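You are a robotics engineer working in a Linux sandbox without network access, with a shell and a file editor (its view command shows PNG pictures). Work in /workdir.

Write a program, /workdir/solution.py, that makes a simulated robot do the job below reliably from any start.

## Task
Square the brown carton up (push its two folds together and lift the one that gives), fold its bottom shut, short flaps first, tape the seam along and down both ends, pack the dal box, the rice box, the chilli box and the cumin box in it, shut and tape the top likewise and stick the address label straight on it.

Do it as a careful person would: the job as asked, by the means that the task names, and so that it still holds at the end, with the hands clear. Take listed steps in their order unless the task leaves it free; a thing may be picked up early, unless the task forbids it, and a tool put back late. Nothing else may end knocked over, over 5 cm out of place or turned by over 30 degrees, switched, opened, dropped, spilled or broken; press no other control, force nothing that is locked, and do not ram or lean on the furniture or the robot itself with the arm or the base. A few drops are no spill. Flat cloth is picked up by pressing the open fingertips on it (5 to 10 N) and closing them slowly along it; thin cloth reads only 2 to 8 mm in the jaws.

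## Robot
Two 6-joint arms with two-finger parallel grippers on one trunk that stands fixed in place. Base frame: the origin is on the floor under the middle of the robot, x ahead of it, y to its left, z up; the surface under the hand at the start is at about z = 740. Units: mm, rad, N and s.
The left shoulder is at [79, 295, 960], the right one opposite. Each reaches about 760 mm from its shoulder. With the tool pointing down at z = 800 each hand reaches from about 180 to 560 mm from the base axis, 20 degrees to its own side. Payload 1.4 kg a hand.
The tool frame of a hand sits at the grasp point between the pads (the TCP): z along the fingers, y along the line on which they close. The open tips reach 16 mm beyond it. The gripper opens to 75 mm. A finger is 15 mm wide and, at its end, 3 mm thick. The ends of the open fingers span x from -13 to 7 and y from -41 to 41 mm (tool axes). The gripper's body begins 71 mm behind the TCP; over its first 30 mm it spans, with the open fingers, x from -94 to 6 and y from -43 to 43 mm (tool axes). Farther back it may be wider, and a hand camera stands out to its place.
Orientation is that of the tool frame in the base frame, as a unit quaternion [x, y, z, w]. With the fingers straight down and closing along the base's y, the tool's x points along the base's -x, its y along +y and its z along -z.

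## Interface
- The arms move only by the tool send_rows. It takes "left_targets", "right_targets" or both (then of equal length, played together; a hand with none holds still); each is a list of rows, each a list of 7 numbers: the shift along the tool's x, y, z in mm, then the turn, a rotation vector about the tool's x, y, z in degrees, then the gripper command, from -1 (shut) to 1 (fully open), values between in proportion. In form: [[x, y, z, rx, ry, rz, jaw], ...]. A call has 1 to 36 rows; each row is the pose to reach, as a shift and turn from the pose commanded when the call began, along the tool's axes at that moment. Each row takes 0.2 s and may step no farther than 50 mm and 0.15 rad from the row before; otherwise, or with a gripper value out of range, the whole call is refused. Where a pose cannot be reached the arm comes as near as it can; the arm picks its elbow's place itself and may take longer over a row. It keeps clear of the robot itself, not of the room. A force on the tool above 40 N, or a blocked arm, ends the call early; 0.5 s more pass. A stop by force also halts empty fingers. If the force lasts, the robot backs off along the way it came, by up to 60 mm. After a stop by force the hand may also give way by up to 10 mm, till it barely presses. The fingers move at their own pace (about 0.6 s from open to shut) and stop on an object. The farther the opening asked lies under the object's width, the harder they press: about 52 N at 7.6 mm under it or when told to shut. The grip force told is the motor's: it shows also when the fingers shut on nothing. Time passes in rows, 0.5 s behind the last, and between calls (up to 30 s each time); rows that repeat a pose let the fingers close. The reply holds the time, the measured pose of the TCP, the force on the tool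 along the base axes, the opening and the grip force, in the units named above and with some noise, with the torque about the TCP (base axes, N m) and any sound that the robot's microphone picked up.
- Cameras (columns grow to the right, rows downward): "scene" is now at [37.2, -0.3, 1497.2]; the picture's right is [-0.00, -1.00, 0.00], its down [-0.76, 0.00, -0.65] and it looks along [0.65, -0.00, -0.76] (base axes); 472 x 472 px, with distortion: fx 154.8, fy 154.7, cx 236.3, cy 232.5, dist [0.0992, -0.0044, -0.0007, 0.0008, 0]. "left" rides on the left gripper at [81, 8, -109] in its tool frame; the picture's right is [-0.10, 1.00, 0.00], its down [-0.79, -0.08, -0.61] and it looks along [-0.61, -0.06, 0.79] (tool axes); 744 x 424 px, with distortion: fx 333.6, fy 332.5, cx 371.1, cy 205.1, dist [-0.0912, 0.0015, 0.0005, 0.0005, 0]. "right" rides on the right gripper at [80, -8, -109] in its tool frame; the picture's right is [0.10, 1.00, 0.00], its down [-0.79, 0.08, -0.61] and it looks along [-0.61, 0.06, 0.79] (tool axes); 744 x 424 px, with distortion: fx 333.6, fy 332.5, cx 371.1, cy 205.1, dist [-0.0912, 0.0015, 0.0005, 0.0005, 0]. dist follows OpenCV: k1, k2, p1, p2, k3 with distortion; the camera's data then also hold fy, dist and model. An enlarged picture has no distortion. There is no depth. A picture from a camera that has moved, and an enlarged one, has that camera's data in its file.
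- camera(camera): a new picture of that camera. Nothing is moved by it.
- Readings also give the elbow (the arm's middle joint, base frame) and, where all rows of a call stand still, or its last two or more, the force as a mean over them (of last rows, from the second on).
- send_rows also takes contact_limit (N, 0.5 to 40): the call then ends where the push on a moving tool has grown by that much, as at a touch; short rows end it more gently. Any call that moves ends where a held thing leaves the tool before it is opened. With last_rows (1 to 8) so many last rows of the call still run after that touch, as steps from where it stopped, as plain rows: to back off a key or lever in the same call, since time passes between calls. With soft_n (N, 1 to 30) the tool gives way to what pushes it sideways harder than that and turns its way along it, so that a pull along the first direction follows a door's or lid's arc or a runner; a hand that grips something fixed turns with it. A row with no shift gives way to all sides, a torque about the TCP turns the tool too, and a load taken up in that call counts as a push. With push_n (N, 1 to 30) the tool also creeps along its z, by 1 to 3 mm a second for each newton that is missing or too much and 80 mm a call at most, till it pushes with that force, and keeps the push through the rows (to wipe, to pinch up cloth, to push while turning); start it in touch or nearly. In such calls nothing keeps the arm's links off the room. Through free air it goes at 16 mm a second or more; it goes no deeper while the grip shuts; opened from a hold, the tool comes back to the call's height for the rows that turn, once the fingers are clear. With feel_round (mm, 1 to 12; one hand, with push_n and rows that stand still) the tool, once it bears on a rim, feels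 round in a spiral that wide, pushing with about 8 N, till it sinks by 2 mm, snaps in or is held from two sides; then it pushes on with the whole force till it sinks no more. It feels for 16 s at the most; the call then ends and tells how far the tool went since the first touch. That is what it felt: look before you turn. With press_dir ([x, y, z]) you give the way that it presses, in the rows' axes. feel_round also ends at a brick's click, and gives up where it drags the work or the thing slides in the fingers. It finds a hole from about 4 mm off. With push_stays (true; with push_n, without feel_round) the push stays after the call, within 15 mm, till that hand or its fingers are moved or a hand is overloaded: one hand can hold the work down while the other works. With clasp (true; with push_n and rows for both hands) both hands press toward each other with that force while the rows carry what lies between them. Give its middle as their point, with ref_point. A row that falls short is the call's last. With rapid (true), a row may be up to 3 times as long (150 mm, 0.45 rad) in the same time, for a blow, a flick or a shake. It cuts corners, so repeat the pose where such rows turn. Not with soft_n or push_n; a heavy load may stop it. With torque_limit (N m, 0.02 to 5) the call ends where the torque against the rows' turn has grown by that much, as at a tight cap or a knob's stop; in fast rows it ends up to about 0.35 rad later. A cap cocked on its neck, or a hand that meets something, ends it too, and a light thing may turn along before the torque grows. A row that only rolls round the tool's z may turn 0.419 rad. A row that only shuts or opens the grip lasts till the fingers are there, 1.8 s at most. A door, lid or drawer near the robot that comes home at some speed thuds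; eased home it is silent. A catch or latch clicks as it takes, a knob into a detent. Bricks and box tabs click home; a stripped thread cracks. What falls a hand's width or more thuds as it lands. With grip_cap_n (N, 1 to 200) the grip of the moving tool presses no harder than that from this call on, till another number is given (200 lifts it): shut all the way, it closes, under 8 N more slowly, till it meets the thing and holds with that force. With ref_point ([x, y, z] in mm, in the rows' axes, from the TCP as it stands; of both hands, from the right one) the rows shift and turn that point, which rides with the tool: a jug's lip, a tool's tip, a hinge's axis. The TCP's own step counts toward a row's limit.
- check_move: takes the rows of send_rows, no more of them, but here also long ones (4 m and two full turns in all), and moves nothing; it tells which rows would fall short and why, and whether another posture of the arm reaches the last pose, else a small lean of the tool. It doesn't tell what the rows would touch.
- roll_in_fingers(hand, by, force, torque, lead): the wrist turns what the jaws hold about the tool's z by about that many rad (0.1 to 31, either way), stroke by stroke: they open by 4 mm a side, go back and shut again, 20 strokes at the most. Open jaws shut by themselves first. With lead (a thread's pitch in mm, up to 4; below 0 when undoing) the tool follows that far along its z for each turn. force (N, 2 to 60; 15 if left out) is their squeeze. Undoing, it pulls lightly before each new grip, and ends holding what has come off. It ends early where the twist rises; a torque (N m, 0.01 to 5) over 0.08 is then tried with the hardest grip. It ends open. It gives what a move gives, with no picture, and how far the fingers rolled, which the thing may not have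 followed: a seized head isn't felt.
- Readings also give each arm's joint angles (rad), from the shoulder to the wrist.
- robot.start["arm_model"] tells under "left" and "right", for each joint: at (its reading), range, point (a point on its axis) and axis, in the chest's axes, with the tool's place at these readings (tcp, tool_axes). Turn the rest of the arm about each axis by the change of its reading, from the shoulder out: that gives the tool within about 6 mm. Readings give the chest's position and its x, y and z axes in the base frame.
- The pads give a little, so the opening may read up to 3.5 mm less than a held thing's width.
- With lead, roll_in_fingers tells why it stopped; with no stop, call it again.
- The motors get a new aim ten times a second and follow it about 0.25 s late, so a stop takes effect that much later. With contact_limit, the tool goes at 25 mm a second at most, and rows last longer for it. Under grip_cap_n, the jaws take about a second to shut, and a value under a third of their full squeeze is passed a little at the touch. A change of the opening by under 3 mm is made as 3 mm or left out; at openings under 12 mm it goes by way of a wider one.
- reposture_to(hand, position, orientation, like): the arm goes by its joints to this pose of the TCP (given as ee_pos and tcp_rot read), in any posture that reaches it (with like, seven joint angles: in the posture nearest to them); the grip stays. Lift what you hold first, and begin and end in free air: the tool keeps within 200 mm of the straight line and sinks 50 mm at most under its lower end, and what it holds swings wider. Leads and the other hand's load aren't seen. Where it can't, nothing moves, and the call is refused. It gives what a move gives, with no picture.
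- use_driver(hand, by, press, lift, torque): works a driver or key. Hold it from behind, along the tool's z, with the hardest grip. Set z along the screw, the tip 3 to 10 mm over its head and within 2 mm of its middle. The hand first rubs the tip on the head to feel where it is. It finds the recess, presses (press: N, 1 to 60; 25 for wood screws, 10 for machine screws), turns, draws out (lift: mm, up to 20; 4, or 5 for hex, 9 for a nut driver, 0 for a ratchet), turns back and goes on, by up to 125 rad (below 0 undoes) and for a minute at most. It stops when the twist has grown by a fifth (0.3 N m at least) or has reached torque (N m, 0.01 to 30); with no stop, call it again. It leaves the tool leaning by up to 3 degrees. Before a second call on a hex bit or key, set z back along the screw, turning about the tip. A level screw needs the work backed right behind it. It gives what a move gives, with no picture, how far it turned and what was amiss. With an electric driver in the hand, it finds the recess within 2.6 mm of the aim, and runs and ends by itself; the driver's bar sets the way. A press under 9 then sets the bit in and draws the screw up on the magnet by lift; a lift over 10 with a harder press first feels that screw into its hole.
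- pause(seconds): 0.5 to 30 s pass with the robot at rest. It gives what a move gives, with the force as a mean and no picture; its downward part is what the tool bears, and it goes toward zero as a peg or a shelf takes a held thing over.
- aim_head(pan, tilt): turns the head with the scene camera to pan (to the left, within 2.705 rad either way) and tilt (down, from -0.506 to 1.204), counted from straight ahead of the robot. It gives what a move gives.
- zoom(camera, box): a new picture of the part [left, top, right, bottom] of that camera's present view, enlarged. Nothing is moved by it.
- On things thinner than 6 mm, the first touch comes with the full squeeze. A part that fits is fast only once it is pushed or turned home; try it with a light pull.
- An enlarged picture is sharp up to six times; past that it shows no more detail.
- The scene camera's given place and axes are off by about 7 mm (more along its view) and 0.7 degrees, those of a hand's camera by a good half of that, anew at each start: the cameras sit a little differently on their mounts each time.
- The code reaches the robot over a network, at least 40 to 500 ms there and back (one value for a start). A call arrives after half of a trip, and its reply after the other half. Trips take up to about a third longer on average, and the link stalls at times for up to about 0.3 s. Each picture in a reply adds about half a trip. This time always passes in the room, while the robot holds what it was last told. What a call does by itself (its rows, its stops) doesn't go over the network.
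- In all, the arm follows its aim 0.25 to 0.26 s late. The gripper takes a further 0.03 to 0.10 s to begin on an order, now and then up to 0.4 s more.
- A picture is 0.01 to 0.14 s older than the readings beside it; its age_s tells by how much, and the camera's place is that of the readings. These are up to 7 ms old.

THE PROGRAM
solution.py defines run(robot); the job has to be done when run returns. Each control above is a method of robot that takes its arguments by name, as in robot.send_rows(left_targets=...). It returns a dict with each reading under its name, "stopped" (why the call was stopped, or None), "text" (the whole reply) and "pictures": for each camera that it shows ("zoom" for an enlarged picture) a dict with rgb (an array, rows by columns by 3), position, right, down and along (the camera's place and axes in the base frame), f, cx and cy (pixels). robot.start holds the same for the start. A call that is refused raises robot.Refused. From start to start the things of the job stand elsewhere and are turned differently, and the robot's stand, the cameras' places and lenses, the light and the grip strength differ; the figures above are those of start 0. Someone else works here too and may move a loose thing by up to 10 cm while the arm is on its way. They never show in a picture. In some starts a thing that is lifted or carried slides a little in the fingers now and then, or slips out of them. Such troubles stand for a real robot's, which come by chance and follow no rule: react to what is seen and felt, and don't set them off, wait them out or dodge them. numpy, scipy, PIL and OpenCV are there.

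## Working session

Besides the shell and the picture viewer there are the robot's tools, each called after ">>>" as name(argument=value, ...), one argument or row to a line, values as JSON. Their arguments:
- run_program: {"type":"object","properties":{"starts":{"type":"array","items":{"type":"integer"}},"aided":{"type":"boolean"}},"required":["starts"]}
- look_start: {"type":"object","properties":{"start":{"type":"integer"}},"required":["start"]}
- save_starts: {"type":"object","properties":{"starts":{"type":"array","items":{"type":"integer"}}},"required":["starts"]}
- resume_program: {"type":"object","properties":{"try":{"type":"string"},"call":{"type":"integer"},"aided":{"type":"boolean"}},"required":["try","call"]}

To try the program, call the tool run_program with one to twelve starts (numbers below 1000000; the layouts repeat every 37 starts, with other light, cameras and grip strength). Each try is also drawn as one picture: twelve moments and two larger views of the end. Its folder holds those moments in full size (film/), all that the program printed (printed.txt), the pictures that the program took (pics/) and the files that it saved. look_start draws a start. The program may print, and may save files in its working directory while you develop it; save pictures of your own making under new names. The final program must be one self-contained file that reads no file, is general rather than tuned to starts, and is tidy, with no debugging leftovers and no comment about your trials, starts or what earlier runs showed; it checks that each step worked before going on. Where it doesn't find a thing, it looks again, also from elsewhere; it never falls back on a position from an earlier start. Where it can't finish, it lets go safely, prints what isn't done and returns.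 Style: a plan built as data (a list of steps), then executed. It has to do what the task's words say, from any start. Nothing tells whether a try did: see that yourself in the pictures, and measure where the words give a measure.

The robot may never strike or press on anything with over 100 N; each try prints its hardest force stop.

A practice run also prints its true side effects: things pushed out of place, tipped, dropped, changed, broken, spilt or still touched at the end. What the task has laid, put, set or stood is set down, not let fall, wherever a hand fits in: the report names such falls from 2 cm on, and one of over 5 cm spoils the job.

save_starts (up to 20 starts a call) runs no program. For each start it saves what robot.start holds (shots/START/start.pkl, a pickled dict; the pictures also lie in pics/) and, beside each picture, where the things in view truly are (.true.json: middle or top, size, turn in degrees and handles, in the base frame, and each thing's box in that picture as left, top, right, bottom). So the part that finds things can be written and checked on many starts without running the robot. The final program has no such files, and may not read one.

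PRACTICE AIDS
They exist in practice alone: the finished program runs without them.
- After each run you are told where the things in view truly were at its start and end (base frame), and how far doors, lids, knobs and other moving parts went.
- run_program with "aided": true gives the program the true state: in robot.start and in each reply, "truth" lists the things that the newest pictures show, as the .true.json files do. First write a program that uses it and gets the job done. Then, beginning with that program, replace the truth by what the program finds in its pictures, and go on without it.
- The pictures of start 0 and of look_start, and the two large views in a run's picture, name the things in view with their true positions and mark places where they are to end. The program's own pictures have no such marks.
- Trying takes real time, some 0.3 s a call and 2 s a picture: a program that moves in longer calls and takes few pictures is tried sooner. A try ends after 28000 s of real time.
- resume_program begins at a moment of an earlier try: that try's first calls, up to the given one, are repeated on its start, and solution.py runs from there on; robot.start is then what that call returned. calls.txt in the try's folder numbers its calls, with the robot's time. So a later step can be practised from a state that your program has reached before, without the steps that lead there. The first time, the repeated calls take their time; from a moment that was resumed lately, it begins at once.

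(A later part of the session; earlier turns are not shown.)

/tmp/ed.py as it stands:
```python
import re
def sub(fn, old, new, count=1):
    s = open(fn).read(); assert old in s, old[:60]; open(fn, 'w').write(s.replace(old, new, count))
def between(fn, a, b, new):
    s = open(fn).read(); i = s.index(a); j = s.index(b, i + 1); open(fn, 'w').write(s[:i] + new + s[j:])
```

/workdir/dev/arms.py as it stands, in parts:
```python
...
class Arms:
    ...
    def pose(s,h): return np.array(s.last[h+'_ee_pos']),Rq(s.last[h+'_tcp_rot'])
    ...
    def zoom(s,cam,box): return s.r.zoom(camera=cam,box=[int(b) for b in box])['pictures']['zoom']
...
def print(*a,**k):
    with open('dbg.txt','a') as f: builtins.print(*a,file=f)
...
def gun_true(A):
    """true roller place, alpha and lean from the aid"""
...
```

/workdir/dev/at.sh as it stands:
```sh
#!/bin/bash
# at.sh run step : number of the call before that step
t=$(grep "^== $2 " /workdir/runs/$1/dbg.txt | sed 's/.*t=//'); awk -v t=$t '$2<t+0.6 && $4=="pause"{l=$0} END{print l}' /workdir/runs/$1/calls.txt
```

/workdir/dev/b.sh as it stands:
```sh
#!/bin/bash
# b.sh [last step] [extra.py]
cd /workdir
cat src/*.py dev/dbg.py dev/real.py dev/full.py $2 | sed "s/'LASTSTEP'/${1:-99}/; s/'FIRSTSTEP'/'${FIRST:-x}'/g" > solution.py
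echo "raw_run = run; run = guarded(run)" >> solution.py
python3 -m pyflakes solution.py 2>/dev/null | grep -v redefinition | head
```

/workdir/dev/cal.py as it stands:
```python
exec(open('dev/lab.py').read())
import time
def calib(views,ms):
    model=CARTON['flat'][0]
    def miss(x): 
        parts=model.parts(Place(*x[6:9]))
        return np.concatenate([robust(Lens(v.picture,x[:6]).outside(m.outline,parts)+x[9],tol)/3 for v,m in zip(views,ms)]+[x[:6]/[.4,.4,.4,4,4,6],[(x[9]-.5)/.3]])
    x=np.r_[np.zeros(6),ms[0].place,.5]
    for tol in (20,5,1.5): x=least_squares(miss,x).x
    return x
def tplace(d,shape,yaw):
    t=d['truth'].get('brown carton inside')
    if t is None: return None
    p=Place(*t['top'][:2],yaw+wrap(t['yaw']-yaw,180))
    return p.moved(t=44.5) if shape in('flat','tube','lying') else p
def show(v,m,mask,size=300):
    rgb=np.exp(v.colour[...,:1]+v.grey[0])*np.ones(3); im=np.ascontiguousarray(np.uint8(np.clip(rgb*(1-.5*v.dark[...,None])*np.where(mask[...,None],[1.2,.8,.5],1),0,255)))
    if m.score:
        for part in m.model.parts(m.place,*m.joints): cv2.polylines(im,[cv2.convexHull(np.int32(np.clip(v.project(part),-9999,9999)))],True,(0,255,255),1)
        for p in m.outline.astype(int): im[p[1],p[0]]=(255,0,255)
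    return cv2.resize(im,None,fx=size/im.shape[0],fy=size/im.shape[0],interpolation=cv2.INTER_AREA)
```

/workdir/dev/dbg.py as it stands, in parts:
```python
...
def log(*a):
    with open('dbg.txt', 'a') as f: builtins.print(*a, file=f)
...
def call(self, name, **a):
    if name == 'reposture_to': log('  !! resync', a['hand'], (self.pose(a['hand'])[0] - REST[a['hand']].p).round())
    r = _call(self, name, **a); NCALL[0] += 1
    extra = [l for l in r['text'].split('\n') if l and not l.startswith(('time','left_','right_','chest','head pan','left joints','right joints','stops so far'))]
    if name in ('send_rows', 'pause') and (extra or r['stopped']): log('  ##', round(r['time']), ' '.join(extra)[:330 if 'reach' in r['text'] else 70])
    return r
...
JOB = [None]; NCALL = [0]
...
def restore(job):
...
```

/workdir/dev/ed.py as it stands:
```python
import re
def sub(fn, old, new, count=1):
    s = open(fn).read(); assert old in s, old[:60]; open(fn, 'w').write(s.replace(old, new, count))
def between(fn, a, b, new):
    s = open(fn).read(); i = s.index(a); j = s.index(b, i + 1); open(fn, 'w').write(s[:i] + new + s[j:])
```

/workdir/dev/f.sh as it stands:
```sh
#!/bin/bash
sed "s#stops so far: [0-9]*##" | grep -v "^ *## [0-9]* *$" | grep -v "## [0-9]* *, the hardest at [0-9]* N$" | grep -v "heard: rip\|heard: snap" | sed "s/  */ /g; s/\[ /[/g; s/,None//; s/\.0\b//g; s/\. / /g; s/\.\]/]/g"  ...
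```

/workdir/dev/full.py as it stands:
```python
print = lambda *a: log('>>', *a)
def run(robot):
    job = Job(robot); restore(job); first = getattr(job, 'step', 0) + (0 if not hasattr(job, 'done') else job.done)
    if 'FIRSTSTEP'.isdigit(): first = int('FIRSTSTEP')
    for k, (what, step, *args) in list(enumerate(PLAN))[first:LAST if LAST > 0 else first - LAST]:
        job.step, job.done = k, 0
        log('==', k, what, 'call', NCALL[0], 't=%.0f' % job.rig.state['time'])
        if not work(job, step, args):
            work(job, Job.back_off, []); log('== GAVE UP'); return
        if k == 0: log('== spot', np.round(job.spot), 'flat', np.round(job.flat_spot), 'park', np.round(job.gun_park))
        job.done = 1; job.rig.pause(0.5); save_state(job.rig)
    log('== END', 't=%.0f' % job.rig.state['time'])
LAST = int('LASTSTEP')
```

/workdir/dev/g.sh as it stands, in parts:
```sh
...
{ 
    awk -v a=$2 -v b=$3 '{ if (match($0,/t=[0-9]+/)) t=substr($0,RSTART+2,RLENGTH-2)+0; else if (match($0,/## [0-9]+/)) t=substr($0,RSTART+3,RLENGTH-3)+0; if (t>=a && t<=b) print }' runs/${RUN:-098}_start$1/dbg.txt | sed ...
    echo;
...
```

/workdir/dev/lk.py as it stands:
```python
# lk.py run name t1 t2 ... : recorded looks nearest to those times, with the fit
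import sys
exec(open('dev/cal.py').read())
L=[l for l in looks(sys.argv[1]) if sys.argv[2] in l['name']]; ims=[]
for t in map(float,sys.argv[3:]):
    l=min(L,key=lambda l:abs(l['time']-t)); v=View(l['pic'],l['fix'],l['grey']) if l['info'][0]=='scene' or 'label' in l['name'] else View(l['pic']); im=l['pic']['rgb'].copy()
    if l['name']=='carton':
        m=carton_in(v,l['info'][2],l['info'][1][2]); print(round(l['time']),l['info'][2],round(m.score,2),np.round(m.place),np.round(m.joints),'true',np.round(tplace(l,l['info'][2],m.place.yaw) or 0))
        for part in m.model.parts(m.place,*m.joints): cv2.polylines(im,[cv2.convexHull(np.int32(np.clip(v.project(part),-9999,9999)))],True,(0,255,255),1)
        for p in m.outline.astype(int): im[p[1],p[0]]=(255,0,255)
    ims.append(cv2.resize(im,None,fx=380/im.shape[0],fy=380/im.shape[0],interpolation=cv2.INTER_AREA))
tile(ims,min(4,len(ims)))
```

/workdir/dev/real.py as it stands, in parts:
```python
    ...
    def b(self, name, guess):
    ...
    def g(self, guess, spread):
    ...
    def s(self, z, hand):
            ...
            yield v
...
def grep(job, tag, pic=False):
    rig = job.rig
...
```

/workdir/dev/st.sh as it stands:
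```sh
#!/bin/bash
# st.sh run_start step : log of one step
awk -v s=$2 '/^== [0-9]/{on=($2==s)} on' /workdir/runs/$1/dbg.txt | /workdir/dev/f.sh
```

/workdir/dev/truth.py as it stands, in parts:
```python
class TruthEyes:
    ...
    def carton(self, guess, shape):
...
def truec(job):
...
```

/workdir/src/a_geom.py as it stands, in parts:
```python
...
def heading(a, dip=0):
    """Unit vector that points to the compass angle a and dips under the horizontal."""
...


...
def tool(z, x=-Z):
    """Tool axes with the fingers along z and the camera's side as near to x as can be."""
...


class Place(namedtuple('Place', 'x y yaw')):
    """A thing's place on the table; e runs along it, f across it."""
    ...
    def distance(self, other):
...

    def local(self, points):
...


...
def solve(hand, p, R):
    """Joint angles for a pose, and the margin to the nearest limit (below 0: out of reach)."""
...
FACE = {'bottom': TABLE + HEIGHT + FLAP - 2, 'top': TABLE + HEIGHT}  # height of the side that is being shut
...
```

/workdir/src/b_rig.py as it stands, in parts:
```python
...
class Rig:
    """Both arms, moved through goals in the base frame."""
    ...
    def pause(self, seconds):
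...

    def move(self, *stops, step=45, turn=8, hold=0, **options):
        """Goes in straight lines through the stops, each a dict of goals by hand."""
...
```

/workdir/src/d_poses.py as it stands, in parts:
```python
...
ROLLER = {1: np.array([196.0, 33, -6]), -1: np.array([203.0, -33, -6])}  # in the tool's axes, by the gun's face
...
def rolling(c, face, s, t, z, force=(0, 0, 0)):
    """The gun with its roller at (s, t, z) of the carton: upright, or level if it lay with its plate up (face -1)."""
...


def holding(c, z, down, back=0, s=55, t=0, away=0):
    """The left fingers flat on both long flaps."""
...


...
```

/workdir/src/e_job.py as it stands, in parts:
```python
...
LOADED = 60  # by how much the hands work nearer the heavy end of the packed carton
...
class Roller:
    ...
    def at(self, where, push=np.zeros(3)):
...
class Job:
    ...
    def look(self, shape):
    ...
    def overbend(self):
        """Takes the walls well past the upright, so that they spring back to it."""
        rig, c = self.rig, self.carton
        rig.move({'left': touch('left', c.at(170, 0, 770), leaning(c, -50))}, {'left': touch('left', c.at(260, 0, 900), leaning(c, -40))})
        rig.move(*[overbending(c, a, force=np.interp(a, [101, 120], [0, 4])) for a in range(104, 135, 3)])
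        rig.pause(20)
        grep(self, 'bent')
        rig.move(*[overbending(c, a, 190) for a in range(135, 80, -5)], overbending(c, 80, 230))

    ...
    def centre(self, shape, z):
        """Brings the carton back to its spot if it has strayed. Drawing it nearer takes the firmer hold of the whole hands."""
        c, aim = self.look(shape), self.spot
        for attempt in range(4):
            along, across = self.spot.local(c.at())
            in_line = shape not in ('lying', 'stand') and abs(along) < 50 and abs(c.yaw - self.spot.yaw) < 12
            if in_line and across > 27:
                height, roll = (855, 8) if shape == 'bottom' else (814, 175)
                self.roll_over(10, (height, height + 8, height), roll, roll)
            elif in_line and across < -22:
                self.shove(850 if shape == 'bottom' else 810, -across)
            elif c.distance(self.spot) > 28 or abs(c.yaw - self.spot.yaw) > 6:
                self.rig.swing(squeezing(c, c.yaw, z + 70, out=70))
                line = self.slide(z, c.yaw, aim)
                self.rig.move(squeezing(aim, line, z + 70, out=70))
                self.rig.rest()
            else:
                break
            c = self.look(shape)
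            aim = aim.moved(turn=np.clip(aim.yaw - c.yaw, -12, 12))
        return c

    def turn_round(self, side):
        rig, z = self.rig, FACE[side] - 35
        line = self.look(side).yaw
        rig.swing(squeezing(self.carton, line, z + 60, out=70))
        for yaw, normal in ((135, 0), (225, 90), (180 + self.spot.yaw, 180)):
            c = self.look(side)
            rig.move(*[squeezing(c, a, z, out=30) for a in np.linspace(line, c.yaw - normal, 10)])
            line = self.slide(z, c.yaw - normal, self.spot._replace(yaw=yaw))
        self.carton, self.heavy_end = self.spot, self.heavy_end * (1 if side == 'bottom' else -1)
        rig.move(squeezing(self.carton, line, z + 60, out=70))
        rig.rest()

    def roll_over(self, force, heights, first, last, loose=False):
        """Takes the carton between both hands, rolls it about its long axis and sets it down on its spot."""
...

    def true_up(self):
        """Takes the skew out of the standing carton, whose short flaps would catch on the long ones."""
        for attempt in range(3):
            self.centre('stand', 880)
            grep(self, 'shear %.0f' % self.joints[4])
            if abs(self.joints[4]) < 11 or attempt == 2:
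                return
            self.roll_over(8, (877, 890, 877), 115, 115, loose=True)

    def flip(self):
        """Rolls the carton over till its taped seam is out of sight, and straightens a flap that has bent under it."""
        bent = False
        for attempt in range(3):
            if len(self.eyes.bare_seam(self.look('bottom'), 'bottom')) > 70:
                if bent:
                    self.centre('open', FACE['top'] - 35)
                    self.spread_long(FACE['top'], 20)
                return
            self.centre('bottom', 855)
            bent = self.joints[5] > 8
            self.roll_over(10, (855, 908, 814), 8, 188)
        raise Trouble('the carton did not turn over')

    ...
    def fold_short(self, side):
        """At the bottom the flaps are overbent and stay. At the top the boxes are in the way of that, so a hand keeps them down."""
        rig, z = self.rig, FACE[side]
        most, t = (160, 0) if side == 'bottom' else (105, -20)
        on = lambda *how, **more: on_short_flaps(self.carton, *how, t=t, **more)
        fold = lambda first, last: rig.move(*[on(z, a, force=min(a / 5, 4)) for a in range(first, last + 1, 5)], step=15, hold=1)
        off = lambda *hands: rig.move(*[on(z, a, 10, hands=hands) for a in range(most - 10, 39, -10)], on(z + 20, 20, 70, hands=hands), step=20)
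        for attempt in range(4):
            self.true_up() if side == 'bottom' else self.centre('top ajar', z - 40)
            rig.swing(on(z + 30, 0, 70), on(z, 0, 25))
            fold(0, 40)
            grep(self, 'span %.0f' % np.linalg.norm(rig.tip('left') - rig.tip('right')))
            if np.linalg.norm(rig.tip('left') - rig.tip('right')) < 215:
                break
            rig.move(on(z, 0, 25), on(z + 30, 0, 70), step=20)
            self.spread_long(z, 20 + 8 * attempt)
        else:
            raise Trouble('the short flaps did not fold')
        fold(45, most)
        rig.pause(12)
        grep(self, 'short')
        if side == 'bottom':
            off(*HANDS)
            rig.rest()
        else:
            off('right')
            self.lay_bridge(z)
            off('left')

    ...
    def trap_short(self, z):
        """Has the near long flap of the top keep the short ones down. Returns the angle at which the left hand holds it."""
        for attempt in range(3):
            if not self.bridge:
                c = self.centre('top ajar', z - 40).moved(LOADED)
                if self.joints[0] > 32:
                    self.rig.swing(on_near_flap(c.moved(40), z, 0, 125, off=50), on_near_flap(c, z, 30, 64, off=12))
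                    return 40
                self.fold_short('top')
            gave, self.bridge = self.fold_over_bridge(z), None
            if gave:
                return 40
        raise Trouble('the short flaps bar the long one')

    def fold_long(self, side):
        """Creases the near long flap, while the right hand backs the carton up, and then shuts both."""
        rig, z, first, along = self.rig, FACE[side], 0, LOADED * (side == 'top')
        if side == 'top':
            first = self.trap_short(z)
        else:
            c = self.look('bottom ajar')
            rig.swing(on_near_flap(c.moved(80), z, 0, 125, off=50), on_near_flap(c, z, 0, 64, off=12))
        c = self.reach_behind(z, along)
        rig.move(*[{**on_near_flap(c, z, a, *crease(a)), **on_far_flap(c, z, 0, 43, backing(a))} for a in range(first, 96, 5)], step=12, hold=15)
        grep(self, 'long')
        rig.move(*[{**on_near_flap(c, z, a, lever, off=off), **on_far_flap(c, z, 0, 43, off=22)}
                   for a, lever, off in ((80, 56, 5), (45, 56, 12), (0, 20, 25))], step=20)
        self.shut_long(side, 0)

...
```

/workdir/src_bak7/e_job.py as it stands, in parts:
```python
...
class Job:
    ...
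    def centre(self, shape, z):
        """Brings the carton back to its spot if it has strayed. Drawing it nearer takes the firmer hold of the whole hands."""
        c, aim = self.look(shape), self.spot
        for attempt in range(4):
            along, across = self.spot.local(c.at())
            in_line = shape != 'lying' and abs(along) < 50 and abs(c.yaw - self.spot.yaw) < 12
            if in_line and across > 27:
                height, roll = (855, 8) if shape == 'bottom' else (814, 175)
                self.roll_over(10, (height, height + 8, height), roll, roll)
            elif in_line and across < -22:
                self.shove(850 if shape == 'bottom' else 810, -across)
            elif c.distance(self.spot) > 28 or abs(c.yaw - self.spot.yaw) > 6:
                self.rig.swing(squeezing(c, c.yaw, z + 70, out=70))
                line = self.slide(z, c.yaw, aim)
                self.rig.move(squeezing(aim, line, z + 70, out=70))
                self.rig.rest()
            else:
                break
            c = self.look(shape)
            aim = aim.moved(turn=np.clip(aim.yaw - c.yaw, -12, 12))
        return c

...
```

```bash
cd /workdir; cat > /tmp/e3.py <<'E'
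exec(open('dev/ed.py').read())
J='src/e_job.py'
sub(J,'''        """Has the near long flap of the top keep the short ones down. Returns the angle at which the left hand holds it."""''','''        """Has the near long flap of the top keep the short ones down, with the left hand on it."""''')
sub(J,"                    return 40\n","                    return\n")
sub(J,"                return 40\n","                return\n")
sub(J,"""        rig, z, first, along = self.rig, FACE[side], 0, LOADED * (side == 'top')
        if side == 'top':
            first = self.trap_short(z)
""","""        rig, z = self.rig, FACE[side]
        first, along = (40, LOADED) if side == 'top' else (0, 0)
        if side == 'top':
            self.trap_short(z)
""")
open('dev/real.py','a').write('''
_send2 = Rig.send
def send2(self, rows, options):
    try: _send2(self, rows, options)
    except Slipped: raise
    except Trouble:
        job = JOB[0]
        if job.carton:
            job.eyes.zoom(job.carton.at(0, 0, 900), 300); grep(job, 'STOP pic %d goal %s' % (NCALL[0], {h[0]: g.p.round().astype(int).tolist() for h, g in rows[-1].items()}))
        raise
Rig.send = send2
''')
E
python3 /tmp/e3.py; dev/b.sh -2; for a in "098_start8 10" "098_start25 2" "098_start29 17" "098_start26 17"; do echo $a $(dev/at.sh $a); done
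```

```text
098_start8 10 313 749.1 s pause
098_start25 2 111 223.9 s pause
098_start29 17 612 1316.0 s pause
098_start26 17 536 1195.2 s pause
```

```bash
cd /workdir; dev/b.sh -4
```

```text
(no output)
```

>>> resume_program(
  try="098_start25",
  call=111,
  aided=true,
)

```text
start 25: the program ran to its end; ended at 721 s after 201 calls; force stops 1, the hardest at 40 N; side effects: none; picture: runs/099_start25/film.png
truly, at the start (base frame, mm): brown carton middle [438.0, -41.0, 742.0], turned -81.0 degrees; dal box middle [375.0, 174.0, 773.0], turned -19.0 degrees; brown carton inside top [394.0, -48.0, 828.0], turned -81.0 degrees; rice box middle [448.0, 335.0, 773.0], turned 40.0 degrees; chilli box middle [571.0, 164.0, 770.0], turned 79.0 degrees; cumin box middle [575.0, 357.0, 770.0], turned -51.0 degrees; address label middle [759.0, -388.0, 815.0], turned -89.0 degrees; brown carton left bottom flap middle [344.0, -20.0, 749.0], turned to 0.0 degrees (shut 90.0, open 0.0); brown carton front bottom flap middle [346.0, -56.0, 742.0], turned to 0.0 degrees (shut 90.0, open 0.0); brown carton left wall middle [433.0, -6.0, 749.0], turned to 2.0 degrees (shut 90.0, open 0.0); brown carton back bottom flap middle [373.0, -223.0, 752.0], turned to 0.0 degrees (shut 90.0, open 0.0); brown carton back wall middle [465.0, -208.0, 752.0], turned to 178.0 degrees (shut 90.0, open 0.0); brown carton left top flap middle [521.0, 9.0, 749.0], turned to 0.0 degrees (shut 90.0, open 0.0); brown carton front top flap middle [531.0, -26.0, 742.0], turned to 0.0 degrees (shut 90.0, open 0.0); brown carton back top flap middle [558.0, -193.0, 752.0], turned to 0.0 degrees (shut 90.0, open 0.0)
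truly, at the end (base frame, mm): brown carton middle [312.0, 7.0, 876.0], turned -38.0 degrees; dal box middle [670.0, 240.0, 773.0], turned 90.0 degrees; brown carton inside top [365.0, 76.0, 921.0], turned -38.0 degrees; rice box middle [504.0, 418.0, 773.0], turned 1.0 degrees; chilli box middle [601.0, 357.0, 770.0], turned -91.0 degrees; cumin box middle [385.0, 421.0, 770.0], turned 180.0 degrees; address label middle [759.0, -388.0, 815.0], turned -89.0 degrees; red tape gun middle [378.0, -506.0, 769.0], turned -104.0 degrees; brown carton left bottom flap middle [268.0, 151.0, 966.0], turned to 1.4 degrees (shut 90.0, open 0.0); brown carton left wall middle [267.0, 152.0, 876.0], turned to 91.7 degrees (shut 90.0, open 0.0)
truly, parts that move: brown carton left bottom flap turns from 90 (shut) to 0 (open) degrees: 0 at the start, 0 to 1.5 on the way, 1.4 at the end; brown carton front bottom flap turns from 90 (shut) to 0 (open) degrees: 0 at the start, 0 to 2.6 on the way, 1.4 at the end; brown carton left wall turns from 90 (shut) to 0 (open) degrees: 2 at the start, 2 to 135 on the way, 91.7 at the end; brown carton back bottom flap turns from 90 (shut) to 0 (open) degrees: 0 at the start, 0 to 5.9 on the way, 1.5 at the end; brown carton back wall turns from 90 (shut) to 0 (open) degrees: 178 at the start, 45 to 178 on the way, 88.3 at the end; brown carton left top flap turns from 90 (shut) to 0 (open) degrees: 0 at the start, 0 to 0 on the way, 0 at the end; brown carton front top flap turns from 90 (shut) to 0 (open) degrees: 0 at the start, 0 to 0.3 on the way, 0.3 at the end; brown carton back top flap turns from 90 (shut) to 0 (open) degrees: 0 at the start, 0 to 0.3 on the way, 0.3 at the end
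```

```bash
cd /workdir; grep -v "^ *## [0-9]* *$" runs/099_start25/dbg.txt | W=175 dev/f.sh | grep -v "!! reach\|out of reach" | head -40
```

```text
cwd /workdir/runs/099_start25
restored 223.9 223.9
== 2 square the carton up call 0 t=224
raised -2 t=224 i:([394,-48,828],-81)
p32 12 t=282 l tip[453 158 743] e[19 37 -11] F[-2 11 4] g0 | r tip[453 -229 829] e[11 -43 -15] F[1 -13 4] g0 i:([403,38,828],-89) lw:28.2
bent t=314 l tip[445 296 900] e[-1 -2 0] F[1 0 0] g0 | r tip[450 24 878] e[5 9 32] F[-2 -3 7] g0 i:([403,12,828],-87) lw:135
raised 94 t=321 i:([406,22,828],-87)
== 3 lay the tape gun ready call 27 t=324
== 4 stand the carton bottom up call 43 t=357
clasped t=370 l tip[441 148 828] e[7 18 -8] F[-2 7 0] g0 | r tip[464 -97 832] e[19 -21 -4] F[2 -7 -1] g64 i:([407,19,829],-85)
rolled t=378 l tip[442 146 920] e[-3 16 -10] F[-5 2 0] g0 | r tip[455 -97 919] e[13 -20 -11] F[-1 -4 -1] g64 i:([450,46,963],-79) lw:77.2
down t=381 l tip[444 145 884] e[0 14 4] F[-3 5 4] g0 | r tip[455 -97 872] e[12 -20 -7] F[0 -6 0] g64 i:([452,45,922],-80) lw:75.8
== 5 fold the short flaps of the bottom call 54 t=393
 ?eye carton stand 0.94 [-2 3 2 -7 -13] [452 26 100] err [-18 -2 -0]
lag [1 1 -1] t=406 l tip[440 137 896] e[-1 1 -2] F[-1 0 0] g0 | r tip[447 -84 897] e[2 -3 -2] F[1 -1 0] g0 i:([429,63,921],-57) lw:61.7
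 ?eye carton stand 0.82 [1 7 0 5 -14] [464 34 109] err [-43 15 -13]
lag [3 4 -3] t=427 l tip[459 132 897] e[-2 1 0] F[-2 0 0] g0 | r tip[426 -82 900] e[0 -2 -2] F[1 0 -1] g0 i:([417,66,921],-50) lw:62.9
lag [-0 1 -0] t=428 l tip[468 133 897] e[-2 0 1] F[-1 -1 0] g0 | r tip[423 -78 900] e[0 -2 -3] F[0 -1 0] g0 i:([423,70,921],-51) lw:61.7
 search 0 860 None
 ?eye carton stand 0.95 [1 3 1 1 -24] [440 33 128] err [-32 -6 -0]
lag [2 8 -4] t=458 l tip[481 122 895] e[-1 0 0] F[-2 0 0] g0 | r tip[406 -75 904] e[-1 -1 -1] F[1 0 0] g0 i:([353,61,921],-44) lw:70.2
lag [-0 1 -0] t=460 l tip[488 125 893] e[-1 -1 0] F[-1 0 -1] g0 | r tip[402 -65 905] e[0 -1 -1] F[1 0 0] g0 i:([351,73,921],-44) lw:70.2
 search 0 860 None
 search 1 860 None
 search 2 860 None
 search 3 860 None
>> Trouble: cannot find the carton
 search 0 860 None
 search 1 860 None
 search 2 860 None
 search 3 860 None
>> Trouble: cannot find the carton
 search 0 860 None
 search 1 860 None
 ?eye carton stand 0.80 [1 -21 2 0 9] [383 72 27] err [24 -22 71]
 moved carton [449 27 67] [383 72 27]
lag [2 -6 2] t=560 l tip[442 137 898] e[1 2 -1] F[1 0 0] g0 | r tip[443 -80 901] e[-2 1 2] F[0 0 0] g0 i:([356,82,921],-39) lw:72
 ?eye carton stand 0.96 [-1 -1 -3 3 -23] [372 59 141] err [-27 -6 -1]
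 moved carton [449 27 91] [372 59 141]
lag [29 -46 -36] t=586 l tip[470 331 987] e[3 196 92] F[-2 -1 0] g0 | r tip[451 -214 971] e[18 -129 71] F[0 0 0] g0 i:([354,80,921],-38) lw:71.8
```

```bash
cd /workdir; cat > /tmp/e4.py <<'E'
exec(open('dev/ed.py').read())
J='src/e_job.py'
between(J,"    def true_up(self):","    def flip(self):",'''    def true_up(self, skew):
        """Takes the standing carton between the hands again if it is more askew than that, or off its spot."""
        for attempt in range(2):
            c = self.look('stand')
            grep(self, 'shear %.0f' % self.joints[4])
            if abs(self.joints[4]) < skew and c.distance(self.spot) < 35 and abs(c.yaw - self.spot.yaw) < skew:
                return
            self.roll_over(8, (877, 890, 877), 115, 115, loose=True)
        self.look('stand')

''')
sub(J,"in_line = shape not in ('lying', 'stand') and","in_line = shape != 'lying' and")
sub(J,"self.true_up() if side","self.true_up(11 if attempt else 20) if side")
sub(J,"        rig.pause(20)\n","        rig.pause(14)\n")
E
python3 /tmp/e4.py; dev/b.sh -2; dev/at.sh 099_start25 5
```

```text
165 393.1 s pause
```

>>> resume_program(
  try="099_start25",
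  call=165,
  aided=true,
)

```text
start 25: the program ran to its end; ended at 517 s after 29 calls; force stops 0; side effects: kit carton back bottom is still touched; kit carton front bottom is still touched; kit rice was dropped, not set down; rice box was let fall 9 cm into its place; picture: runs/100_start25/film.png
truly, at the start (base frame, mm): brown carton middle [438.0, -41.0, 742.0], turned -81.0 degrees; dal box middle [375.0, 174.0, 773.0], turned -19.0 degrees; brown carton inside top [394.0, -48.0, 828.0], turned -81.0 degrees; rice box middle [448.0, 335.0, 773.0], turned 40.0 degrees; chilli box middle [571.0, 164.0, 770.0], turned 79.0 degrees; cumin box middle [575.0, 357.0, 770.0], turned -51.0 degrees; address label middle [759.0, -388.0, 815.0], turned -89.0 degrees; brown carton left bottom flap middle [344.0, -20.0, 749.0], turned to 0.0 degrees (shut 90.0, open 0.0); brown carton front bottom flap middle [346.0, -56.0, 742.0], turned to 0.0 degrees (shut 90.0, open 0.0); brown carton left wall middle [433.0, -6.0, 749.0], turned to 2.0 degrees (shut 90.0, open 0.0); brown carton back bottom flap middle [373.0, -223.0, 752.0], turned to 0.0 degrees (shut 90.0, open 0.0); brown carton back wall middle [465.0, -208.0, 752.0], turned to 178.0 degrees (shut 90.0, open 0.0); brown carton left top flap middle [521.0, 9.0, 749.0], turned to 0.0 degrees (shut 90.0, open 0.0); brown carton front top flap middle [531.0, -26.0, 742.0], turned to 0.0 degrees (shut 90.0, open 0.0); brown carton back top flap middle [558.0, -193.0, 752.0], turned to 0.0 degrees (shut 90.0, open 0.0)
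truly, at the end (base frame, mm): brown carton middle [463.0, 39.0, 876.0], turned -95.0 degrees; dal box middle [670.0, 240.0, 773.0], turned 90.0 degrees; brown carton inside top [550.0, 32.0, 921.0], turned -95.0 degrees; rice box middle [504.0, 418.0, 773.0], turned 1.0 degrees; chilli box middle [601.0, 357.0, 770.0], turned -91.0 degrees; cumin box middle [385.0, 421.0, 770.0], turned 180.0 degrees; address label middle [759.0, -388.0, 815.0], turned -89.0 degrees; brown carton left bottom flap middle [554.0, 107.0, 921.0], turned to 92.5 degrees (shut 90.0, open 0.0); brown carton front bottom flap middle [506.0, 35.0, 927.0], turned to 90.3 degrees (shut 90.0, open 0.0); brown carton left wall middle [560.0, 150.0, 876.0], turned to 87.7 degrees (shut 90.0, open 0.0); brown carton back bottom flap middle [592.0, 22.0, 927.0], turned to 90.3 degrees (shut 90.0, open 0.0); brown carton back wall middle [636.0, 18.0, 876.0], turned to 92.3 degrees (shut 90.0, open 0.0); brown carton right bottom flap middle [544.0, -50.0, 921.0], turned to 93.2 degrees (shut 90.0, open 0.0); brown carton left top flap middle [560.0, 150.0, 787.0], turned to 0.0 degrees (shut 90.0, open 0.0); brown carton front top flap middle [465.0, 39.0, 783.0], turned to 2.1 degrees (shut 90.0, open 0.0); brown carton right wall middle [539.0, -93.0, 876.0], turned to 87.7 degrees (shut 90.0, open 0.0)
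truly, parts that move: brown carton left bottom flap turns from 90 (shut) to 0 (open) degrees: 0 at the start, 0 to 152.5 on the way, 92.5 at the end; brown carton front bottom flap turns from 90 (shut) to 0 (open) degrees: 0 at the start, -0.9 to 90.3 on the way, 90.3 at the end; brown carton left wall turns from 90 (shut) to 0 (open) degrees: 2 at the start, 2 to 135 on the way, 87.7 at the end; brown carton back bottom flap turns from 90 (shut) to 0 (open) degrees: 0 at the start, -0.5 to 90.4 on the way, 90.3 at the end; brown carton back wall turns from 90 (shut) to 0 (open) degrees: 178 at the start, 45 to 178 on the way, 92.3 at the end; brown carton left top flap turns from 90 (shut) to 0 (open) degrees: 0 at the start, 0 to 0 on the way, 0 at the end; brown carton front top flap turns from 90 (shut) to 0 (open) degrees: 0 at the start, -0.1 to 2.8 on the way, 2.1 at the end; brown carton back top flap turns from 90 (shut) to 0 (open) degrees: 0 at the start, 0 to 1.1 on the way, 0.8 at the end
```

>>> resume_program(
  try="098_start8",
  call=313,
  aided=true,
)

```text
start 8: the program ran to its end; ended at 1129 s after 173 calls; force stops 0; side effects: none; picture: runs/101_start8/film.png
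truly, at the start (base frame, mm): dal box middle [301.0, 288.0, 773.0], turned 130.0 degrees; brown carton inside top [387.0, -68.0, 828.0], turned -110.0 degrees; rice box middle [463.0, 294.0, 773.0], turned 166.0 degrees; chilli box middle [427.0, 196.0, 770.0], turned -178.0 degrees; cumin box middle [611.0, 290.0, 770.0], turned 94.0 degrees; address label middle [668.0, -422.0, 815.0], turned -106.0 degrees; brown carton front bottom flap middle [340.0, -51.0, 742.0], turned to 0.0 degrees (shut 90.0, open 0.0); brown carton left bottom flap middle [356.0, -20.0, 749.0], turned to 0.0 degrees (shut 90.0, open 0.0); brown carton back bottom flap middle [283.0, -211.0, 752.0], turned to 0.0 degrees (shut 90.0, open 0.0); brown carton left wall middle [441.0, -50.0, 749.0], turned to 2.0 degrees (shut 90.0, open 0.0); brown carton back wall middle [372.0, -243.0, 752.0], turned to 178.0 degrees (shut 90.0, open 0.0); brown carton left top flap middle [525.0, -80.0, 749.0], turned to 0.0 degrees (shut 90.0, open 0.0); brown carton front top flap middle [517.0, -115.0, 742.0], turned to 0.0 degrees (shut 90.0, open 0.0); brown carton back top flap middle [460.0, -275.0, 752.0], turned to 0.0 degrees (shut 90.0, open 0.0)
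truly, at the end (base frame, mm): brown carton middle [500.0, 25.0, 876.0], turned 93.0 degrees; dal box middle [324.0, 421.0, 773.0], turned -179.0 degrees; brown carton inside top [413.0, 21.0, 921.0], turned 93.0 degrees; rice box middle [463.0, 424.0, 773.0], turned -180.0 degrees; chilli box middle [567.0, 409.0, 770.0], turned 84.0 degrees; cumin box middle [611.0, 290.0, 770.0], turned 95.0 degrees; address label middle [668.0, -422.0, 815.0], turned -106.0 degrees; red tape gun middle [391.0, -517.0, 769.0], turned -114.0 degrees
truly, parts that move: brown carton front bottom flap turns from 90 (shut) to 0 (open) degrees: 0 at the start, 0 to 90.3 on the way, 90.3 at the end; brown carton left bottom flap turns from 90 (shut) to 0 (open) degrees: 0 at the start, -0.4 to 150.2 on the way, 91.2 at the end; brown carton back bottom flap turns from 90 (shut) to 0 (open) degrees: 0 at the start, 0 to 90.4 on the way, 90.3 at the end; brown carton left wall turns from 90 (shut) to 0 (open) degrees: 2 at the start, 2 to 135 on the way, 87.7 at the end; brown carton back wall turns from 90 (shut) to 0 (open) degrees: 178 at the start, 45 to 178 on the way, 92.3 at the end; brown carton left top flap turns from 90 (shut) to 0 (open) degrees: 0 at the start, 0 to 0 on the way, -0 at the end; brown carton front top flap turns from 90 (shut) to 0 (open) degrees: 0 at the start, -0.3 to 4.6 on the way, 0.1 at the end; brown carton back top flap turns from 90 (shut) to 0 (open) degrees: 0 at the start, -1.7 to 3.2 on the way, 1 at the end
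```

```bash
cd /workdir; W=150 dev/st.sh 098_start25 1; cat runs/100_start25/dbg.txt | W=175 dev/f.sh | tail -n +3| head -14;  echo; cat runs/101_start8/dbg.txt | sed -E 's/l tip[^|]*\| r tip/r/' | W=150 dev/f.sh | grep -v "^ feel" | sed -n '7,24p'
```

```text
== 1 make room call 49 t=52
 ## 105 stopped in row 3 (left hand): the held thing left the tool; the comman
 moved rice box [453 339 36] [376 301 36]
 ?eye dal box None 0.78 (100, 50, 66) [390 182 -14] err [12 -13 5]
== 5 fold the short flaps of the bottom call 0 t=393
 ?eye carton stand 0.93 [0 2 0 -6 -16] [452 23 100] err [-22 -3 -0]
shear -16 t=393 i:([451,45,921],-80)
span 181 t=405 l tip[437 110 973] e[8 9 7] F[0 4 3] g0 | r tip[474 -67 986] e[17 -13 19] F[1 -5 5] g0 i:([455,38,921],-80) lw:87.3 lbf:42 rbf:21.3
short t=424 l tip[435 117 873] e[10 -19 9] F[1 -2 2] g0 | r tip[468 -54 889] e[0 36 22] F[-1 7 6] g0 i:([456,33,922],-80) lw:87.7 lbf:152.5 rbf:153.5
== 6 fold the long flaps of the bottom call 8 t=436
long t=461 l tip[434 -1 925] e[47 -36 65] F[0 1 12] g0 | r tip[551 30 979] e[-2 0 7] F[-6 -1 0] g0 i:([449,33,921],-82) lw:87.7 lbf:93 rbf:93.6 ftf:2.6
 ?eye carton bottom 0.81 [89 89 89 89 0 -30] [542 37 98] err [-4 86 -1]
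 moved carton [458 28 99] [542 37 98]
 !! reach right 4 6 [642 25 974] [15 87 14 -5 27 84] -0 ['fold_long:1588', 'shut_long:1600', 'move:213']
far t=486 l tip[457 -3 913] e[0 1 0] F[0 1 -1] g0 | r tip[566 28 946] e[19 21 99] F[1 0 13] g0 i:([549,32,921],-95) lw:87.7 lbf:92.5 rbf:93.2 fbf:51.5 ftf:2.8
 !! reach left 18 21 [573 154 1068] [1 58 14 86 20 -79] 0 ['press_flaps:1615', 'swing:239', 'move:213']
held t=504 l tip[549 85 930] e[40 -38 117] F[1 -1 22] g70 | r tip[568 27 946] e[21 21 99] F[0 -1 12] g0 i:([550,32,921],-95) lw:87.7 lbf:92.5 rbf:93.2
shut t=514 l tip[549 84 930] e[40 -39 117] F[0 0 20] g70 i:([550,32,921],-95) lw:87.7 lbf:92.5 rbf:93.2

 roller true [-43 115] 898 err [11 -20 -27]
feel t=814 r[425 -111 1119] e[3 -23 -55] F[-1 -5 -6] g22 i:([412,20,921],93) rbf:92.9
 roller true [-131 -6] 892 err [12 -24 -27]
wall t=815 r[426 -108 1098] e[7 -38 -63] F[1 -6 -3] g22 i:([412,20,921],93) rbf:92.9
 roller true [-133 -6] 869 err [10 -30 -29]
STOP pic 34 goal {'r': [401, -73, 1210]} t=818 r[423 -113 1108] e[0 0 0] F[0 -1 -3] g22 i:([412,20,921],93) rbf:92.9
 roller true [-143 -28] 887 err [11 -17 -23]
>> Trouble: a move ended early: stopped in row 9 (right hand): the arm was blocked; the commanded pose is now the measured one
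 !! resync right [18 14 -22]
 !! resync left [-7 -3 7]
held t=867 l tip[410 80 924] e[58 -34 86] F[0 -1 19] g70 i:([412,20,921],93) rbf:92.9
 moved tape gun [360 -500 -114] [395 -464 246]
touch t=929 r[439 -50 1168] e[-1 0 -10] F[-1 -1 -3] g22 i:([413,20,921],93) rbf:92.9
 roller true [-68 15] 941 err [16 -21 -27]
side t=938 r[541 -18 1128] e[4 1 -28] F[2 2 -3] g22 i:([410,20,921],93) rbf:92.9 btf:2.8
 roller true [-44 116] 899 err [14 -21 -30]
feel t=951 r[424 -111 1123] e[3 -23 -54] F[-1 -4 -5] g22 i:([412,20,921],93) rbf:92.9
 roller true [-132 -5] 893 err [14 -25 -30]
```

```bash
cd /workdir; ls runs/101_start8/pics | head -20 | tr '\n' ' '; python3 dev/lk.py 100_start25 carton 465 490; cp v/a.png v/b.png; grep -c STOP runs/101_start8/dbg.txt; grep -v "^ *## [0-9]* *$" runs/101_start8/dbg.txt | grep -A14 "^feel t=951" | sed -E 's/l tip[^|]*\| r tip/r/' | W=110 dev/f.sh | tail -n +3
```

```text
363_zoom.json 363_zoom.png 364_zoom.json 364_zoom.png 367_right.json 367_right.png 369_right.json 369_right.png 373_zoom.json 373_zoom.png 398_zoom.json 398_zoom.png 412_zoom.json 412_zoom.png 413_zoom.json 413_zoom.png 416_zoom.json 416_zoom.png 418_right.json 418_right.png 464 bottom 0.81 [542.  37.  98.] [ 89.  89.  89.  89.   0. -30.] true [457.  28.  99.]
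488 bottom 0.89 [546.  31.  84.] [55. 89. 89. 89. -1.  4.] true [549.  32.  85.]
3
wall t=953 r[425 -108 1102] e[8 -38 -62] F[0 -7 -2] g22 i:([413,20,921],93) rbf:92.9
 roller true [-132 -5] 872 err [13 -30 -31]
STOP pic 95 goal {'r': [399, -73, 1213]} t=956 r[422 -114 1110] e[0 0 0] F[0 0 -2] g22 i:([413,20,921],93) rbf
 roller true [-145 -27] 888 err [15 -15 -24]
>> Trouble: a move ended early: stopped in row 9 (right hand): the arm was blocked; the commanded pose is now 
 !! resync right [20 17 -27]
 !! resync left [-9 -4 10]
held t=1004 l tip[411 80 925] e[59 -34 86] F[0 -2 18] g70 i:([413,20,921],93) rbf:92.9
 moved tape gun [360 -500 -114] [398 -462 246]
 feel 2 17
 feel 2 -1
```

```bash
cd /workdir; python3 - <<'E'
import cv2,numpy as np
a=cv2.imread('v/b.png'); b=cv2.imread('runs/101_start8/pics/398_zoom.png'); b=cv2.resize(b,(int(b.shape[1]*a.shape[0]/b.shape[0]),a.shape[0]))
cv2.imwrite('v/a.png',np.hstack([a,b]))
E
```

```text
(no output)
```

View /workdir/v/a.png

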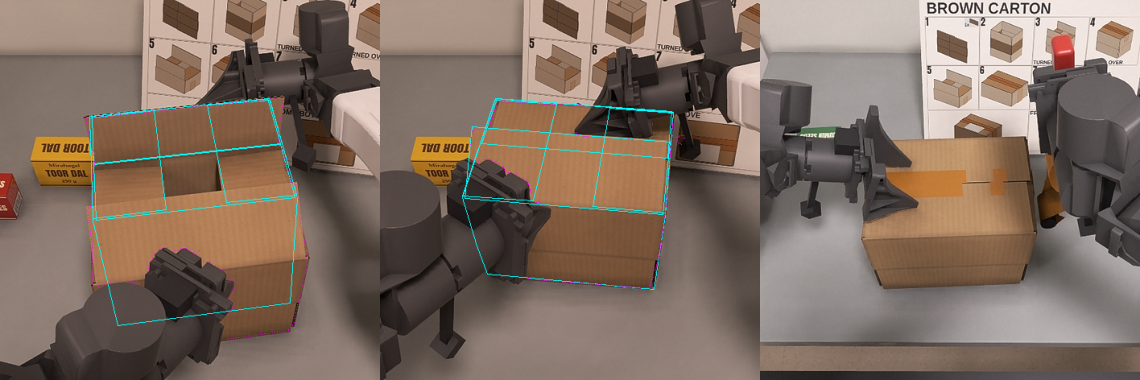

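```bash
cd /workdir; for r in 098_start28 098_start31 098_start32 098_start36 098_start26 098_start29 091_start8; do echo -n "$r: "; grep "^wall" runs/$r/dbg.txt | sed -E 's/.*r tip\[[^]]*\] e(\[[^]]*\]) F(\[[^]]*\]).*/\1/' | tr -s ' ' | head -6| tr '\n' ' '; echo; done; grep -l "blocked" runs/*/dbg.txt | tr '\n' ' '; grep -n "STIFFNESS =" src/*.py; cat > /tmp/t4.py <<'E'
exec(open('dev/cal.py').read())
c=Place(413,20,93); top=FACE['bottom']
R=tool(c.f, heading(c.yaw, 87) * [-1,-1,1]); p=c.at(-134,0,top-58+27)-R@ROLLER[1]
q0=solve('right',p,R)[0]
for F in ((0,0,0),(7,0,0),(7,0,4)):
    g=rolling(c,1,-134,0,top-58+27,np.array(F)@[c.e,c.f,Z])['right']; print(F,np.round(p-g.p),np.round(solve('right',g.p,g.R)[0]-q0,1))
g=holding(c,top,22)['left']; g0=holding(c,top,0)['left']; print(np.round(solve('left',g.p,g.R)[0]-solve('left',g0.p,g0.R)[0],1))
E
python3 /tmp/t4.py
```

```text
098_start28: [ 3 -43 -58] [ 3 -37 -73] [ -1 0 -21] [ 18 -10 47] [ 6 -30 -49] [ 4 -30 -43] 
098_start31: [ 5 -41 -60] [ 6 -37 -72] [ 9 -42 -60] [ 9 -37 -74] [ 1 -44 -62] [ 1 -41 -75] 
098_start32: [ 7 -41 -63] [ 3 1 -39] [ 5 -39 -62] [ 7 -35 -74] [ -1 -45 -64] [ -1 -39 -76] 
098_start36: [ 4 -42 -60] [ 6 -36 -76] [ 6 -43 -59] [ 7 -36 -72] [ -3 -43 -61] [ -3 -38 -74] 
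098_start26: [ -2 -41 -56] [ 1 -36 -64] [ 7 -41 -59] [ 7 -36 -70] 
098_start29: [ -2 -40 -60] [ 0 -36 -71] [ -2 -37 -56] [ 1 -2 -36] [ -1 -42 -59] [ 2 -1 -37] 
091_start8: [ 11 -38 -61] [ 11 -34 -70] [ 5 -33 -58] [ 6 -28 -66] 
runs/067_start7/dbg.txt runs/068_start7/dbg.txt runs/070_start0/dbg.txt runs/078_start5/dbg.txt runs/078_start6/dbg.txt runs/078_start9/dbg.txt runs/083_start9/dbg.txt runs/091_start25/dbg.txt runs/091_start8/dbg.txt runs/093_start8/dbg.txt runs/096_start25/dbg.txt runs/098_start25/dbg.txt runs/098_start28/dbg.txt runs/098_start8/dbg.txt runs/101_start8/dbg.txt src/a_geom.py:94:STIFFNESS = np.array([80, 80, 80, 10, 10, 10]) * 1000.0  # N mm per rad
(0, 0, 0) [ -2.  -1. -32.] [-0.  -1.  -1.2 -4.4  0.  -0.1]
(7, 0, 0) [  7. -39. -65.] [  1.9  -1.2  -2.1 -10.   -6.4   9.6]
(7, 0, 4) [  11.  -36. -102.] [  1.9  -2.3  -3.4 -14.9  -6.4  10. ]
[-0.   5.9  5.3 15.3 11.4  0. ]
```

```bash
cd /workdir; grep -B3 -A1 "blocked" runs/098_start28/dbg.txt | sed -E 's/l tip[^|]*\| r tip/r/' | cut -c1-130 | head -6; grep -n "heard\|^touch\|^side\|^feel t\|^wall\|STOP" runs/101_start8/dbg.txt | cut -c1-60 | tr -s ' ' | head -12; grep -n "heard\|^touch\|^side\|^feel t\|^wall\|^top\|^mid" runs/098_start8/dbg.txt | cut -c1-40 | tr -s ' '| awk 'NR<16' | tr '\n' ';'; awk '$1>=342 && $1<=400' runs/101_start8/calls.txt | tail -12 | tr '\n' ';'; sed -n 56,80p dev/dbg.py | cut -c1-200
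```

```text
wall t=2132 r[ 444 -227  953] e[ 1  1 12] F[ 0 -1  3] g22 i:([436,29,748],-91,None) lw:87.7
      roller true [-75.   5.] 857 err [42.  7. 12.]
  ## 2138 heard: rip
  ## 2140 stopped in row 5 (right hand): the arm was blocked; the commanded pose
>> Trouble: a move ended early: stopped in row 5 (right hand): the arm was blocked; the commanded pose is now the measured one
  ## 2143 heard: snap
5: ## 789 heard: rip
7:touch t=790 l tip[411 79 925] e[ 58 -34 87] F[ 0 -2 19] 
9: ## 793 heard: snap
12:side t=799 l tip[411 79 925] e[ 58 -34 87] F[ 0 0 19] 
15: ## 812 heard: rip
16: ## 814 heard: rip
18:feel t=814 l tip[408 75 925] e[ 56 -33 84] F[ 0 -1 19] 
20: ## 815 heard: rip
21:wall t=815 l tip[408 75 925] e[ 56 -33 84] F[ 0 0 18] 
23: ## 818 heard: rip, snap stopped in row 9 (right hand): 
24:STOP pic 34 goal {'r': [401, -73, 1210]} t=818 l tip[411 
33:touch t=929 l tip[411 79 924] e[ 59 -34 86] F[ 0 0 19]
42: ## 541 heard: rip;44:touch t=543 l tip[419 78 924] e[ 62 ;46: ## 546 heard: snap;49:side t=552 l tip[419 78 924] e[ 62 -;52: ## 564 heard: rip;54:feel t=564 l tip[417 73 924] e[ 60 -;56: ## 565 heard: rip;57:wall t=565 l tip[417 73 924] e[ 60 -;59: ## 568 heard: rip;60: ## 569 heard: rip;61:wall t=569 l tip[417 73 924] e[ 60 -;63: ## 578 heard: rip;64:top t=592 l tip[420 75 927] e[ 40 -2;66: ## 597 heard: rip, rip, rip;67: ## 599 heard: rip;389 922.5 s send_rows;390 924.7 s send_rows;391 926.2 s send_rows;392 927.7 s send_rows;393 929.0 s send_rows;394 931.9 s send_rows;395 934.0 s send_rows;396 935.5 s send_rows;397 937.0 s send_rows;398 938.2 s send_rows;399 942.0 s send_rows;400 943.5 s send_rows;    with open(fn, 'rb') as f:
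        while True:
            try: yield pickle.load(f)
            except EOFError: return
HOME = None
def restore(job):
    JOB[0] = job; s = job.rig.state; best = None
    if s['time'] == 0: return
    mine = '*_start' + (re.findall(r'start(\d+)', os.getcwd()) or ['*'])[0]; cands = []; log('cwd', os.getcwd())
    for fn in glob.glob('/workdir/runs/%s/state2.pkl' % mine):
        cands += [(abs(s['time'] - e[0]) / 30 + np.abs(e[1] - key(s)).max() + 5 * (not e[3].get('done')) + 99 * (np.abs(np.subtract(e[3]['gun_home'][2][:2], HOME)).max() > 25 if HOME and e[3].get('gun
    if cands: _, src, best = min(cands, key=lambda c: c[0])
    if best:
        job.rig.aim = unpack(best[2]); vars(job).update(unpack(best[3])); vars(job.eyes).update(unpack(best[4]))
        E = job.eyes; E.edges, E.fixed = Room.__new__(Room), Room.__new__(Room); E.edges.free, E.fixed.free, E.wide = pickle.load(open(src.replace('state2', 'rooms'), 'rb'))
    log('restored', best and best[0], s['time'])

def guarded(f):
    def run(robot):
        try: f(robot)
        except Exception: log(traceback.format_exc()[-200:].replace('\n', ' '))
        try: robot.camera(camera='scene')
        except Exception: pass
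    return run
```

```bash
cd /workdir; awk '$2>=812 && $2<=820' runs/101_start8/calls.txt | tr '\n' ';'; cat > dev/x1.py <<'E'
def run(robot):
    job = Job(robot); restore(job); rig = job.rig; c = job.carton
    g0 = rig.aim['right']
    for k in range(1, 15):
        try: rig.move({'right': g0._replace(p=g0.p + 5 * k * Z)}, hold=1)
        except Trouble as e: log(str(e)[:90]); break
        p, R = rig.pose('right'); g = gun_true(rig); s = rig.state
        log(k, 'e', (p - rig.aim['right'].p).round(), 'F', np.round(s['right_contact_force']), 'true', truec(job).local(g[0]).round(), round(g[0][2]), rig.heard[-6:]); rig.heard = ''
        if k in (1, 8): rig.call('camera', camera='right'); rig.call('camera', camera='left')
        if k % 2: job.eyes.zoom(c.at(-130, 0, 930), 170)
E
dev/b.sh -1 dev/x1.py
```

```text
343 812.3 s send_rows;344 813.6 s send_rows;345 815.3 s send_rows;346 818.3 s send_rows;347 818.5 s zoom;
```

>>> resume_program(
  try="101_start8",
  call=345,
  aided=true,
)

```text
start 8: the program ran to its end; ended at 826 s after 14 calls; force stops 0; side effects: kit carton front bottom is still touched; kit gun is still touched; picture: runs/102_start8/film.png
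truly, at the start (base frame, mm): dal box middle [301.0, 288.0, 773.0], turned 130.0 degrees; brown carton inside top [387.0, -68.0, 828.0], turned -110.0 degrees; rice box middle [463.0, 294.0, 773.0], turned 166.0 degrees; chilli box middle [427.0, 196.0, 770.0], turned -178.0 degrees; cumin box middle [611.0, 290.0, 770.0], turned 94.0 degrees; address label middle [668.0, -422.0, 815.0], turned -106.0 degrees; brown carton front bottom flap middle [340.0, -51.0, 742.0], turned to 0.0 degrees (shut 90.0, open 0.0); brown carton left bottom flap middle [356.0, -20.0, 749.0], turned to 0.0 degrees (shut 90.0, open 0.0); brown carton back bottom flap middle [283.0, -211.0, 752.0], turned to 0.0 degrees (shut 90.0, open 0.0); brown carton left wall middle [441.0, -50.0, 749.0], turned to 2.0 degrees (shut 90.0, open 0.0); brown carton back wall middle [372.0, -243.0, 752.0], turned to 178.0 degrees (shut 90.0, open 0.0); brown carton left top flap middle [525.0, -80.0, 749.0], turned to 0.0 degrees (shut 90.0, open 0.0); brown carton front top flap middle [517.0, -115.0, 742.0], turned to 0.0 degrees (shut 90.0, open 0.0); brown carton back top flap middle [460.0, -275.0, 752.0], turned to 0.0 degrees (shut 90.0, open 0.0)
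truly, at the end (base frame, mm): brown carton middle [499.0, 24.0, 876.0], turned 93.0 degrees; dal box middle [324.0, 421.0, 773.0], turned -179.0 degrees; brown carton inside top [412.0, 20.0, 921.0], turned 93.0 degrees; rice box middle [463.0, 424.0, 773.0], turned -180.0 degrees; cumin box middle [611.0, 290.0, 770.0], turned 95.0 degrees; address label middle [668.0, -422.0, 815.0], turned -106.0 degrees; brown carton right bottom flap middle [407.0, 102.0, 921.0], turned to 92.9 degrees (shut 90.0, open 0.0); brown carton back bottom flap middle [368.0, 25.0, 927.0], turned to 90.3 degrees (shut 90.0, open 0.0); brown carton right wall middle [407.0, 145.0, 876.0], turned to 87.8 degrees (shut 90.0, open 0.0); red tape gun middle [408.0, -145.0, 1017.0], turned -117.0 degrees; brown carton front bottom flap middle [456.0, 22.0, 927.0], turned to 90.3 degrees (shut 90.0, open 0.0); brown carton back wall middle [325.0, 23.0, 876.0], turned to 92.2 degrees (shut 90.0, open 0.0); brown carton left bottom flap middle [417.0, -55.0, 922.0], turned to 91.2 degrees (shut 90.0, open 0.0); brown carton right top flap middle [407.0, 145.0, 787.0], turned to 0.0 degrees (shut 90.0, open 0.0); brown carton back top flap middle [326.0, 23.0, 783.0], turned to 1.4 degrees (shut 90.0, open 0.0); brown carton left wall middle [418.0, -98.0, 876.0], turned to 87.8 degrees (shut 90.0, open 0.0)
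truly, parts that move: brown carton front bottom flap turns from 90 (shut) to 0 (open) degrees: 0 at the start, 0 to 90.3 on the way, 90.3 at the end; brown carton left bottom flap turns from 90 (shut) to 0 (open) degrees: 0 at the start, 0 to 91.2 on the way, 91.2 at the end; brown carton back bottom flap turns from 90 (shut) to 0 (open) degrees: 0 at the start, 0 to 90.3 on the way, 90.3 at the end; brown carton left wall turns from 90 (shut) to 0 (open) degrees: 2 at the start, 2 to 87.8 on the way, 87.8 at the end; brown carton back wall turns from 90 (shut) to 0 (open) degrees: 178 at the start, 92.2 to 178 on the way, 92.2 at the end; brown carton left top flap turns from 90 (shut) to 0 (open) degrees: 0 at the start, 0 to 0 on the way, -0 at the end; brown carton front top flap turns from 90 (shut) to 0 (open) degrees: 0 at the start, 0 to 0 on the way, 0 at the end; brown carton back top flap turns from 90 (shut) to 0 (open) degrees: 0 at the start, 0 to 3.2 on the way, 1.4 at the end
```

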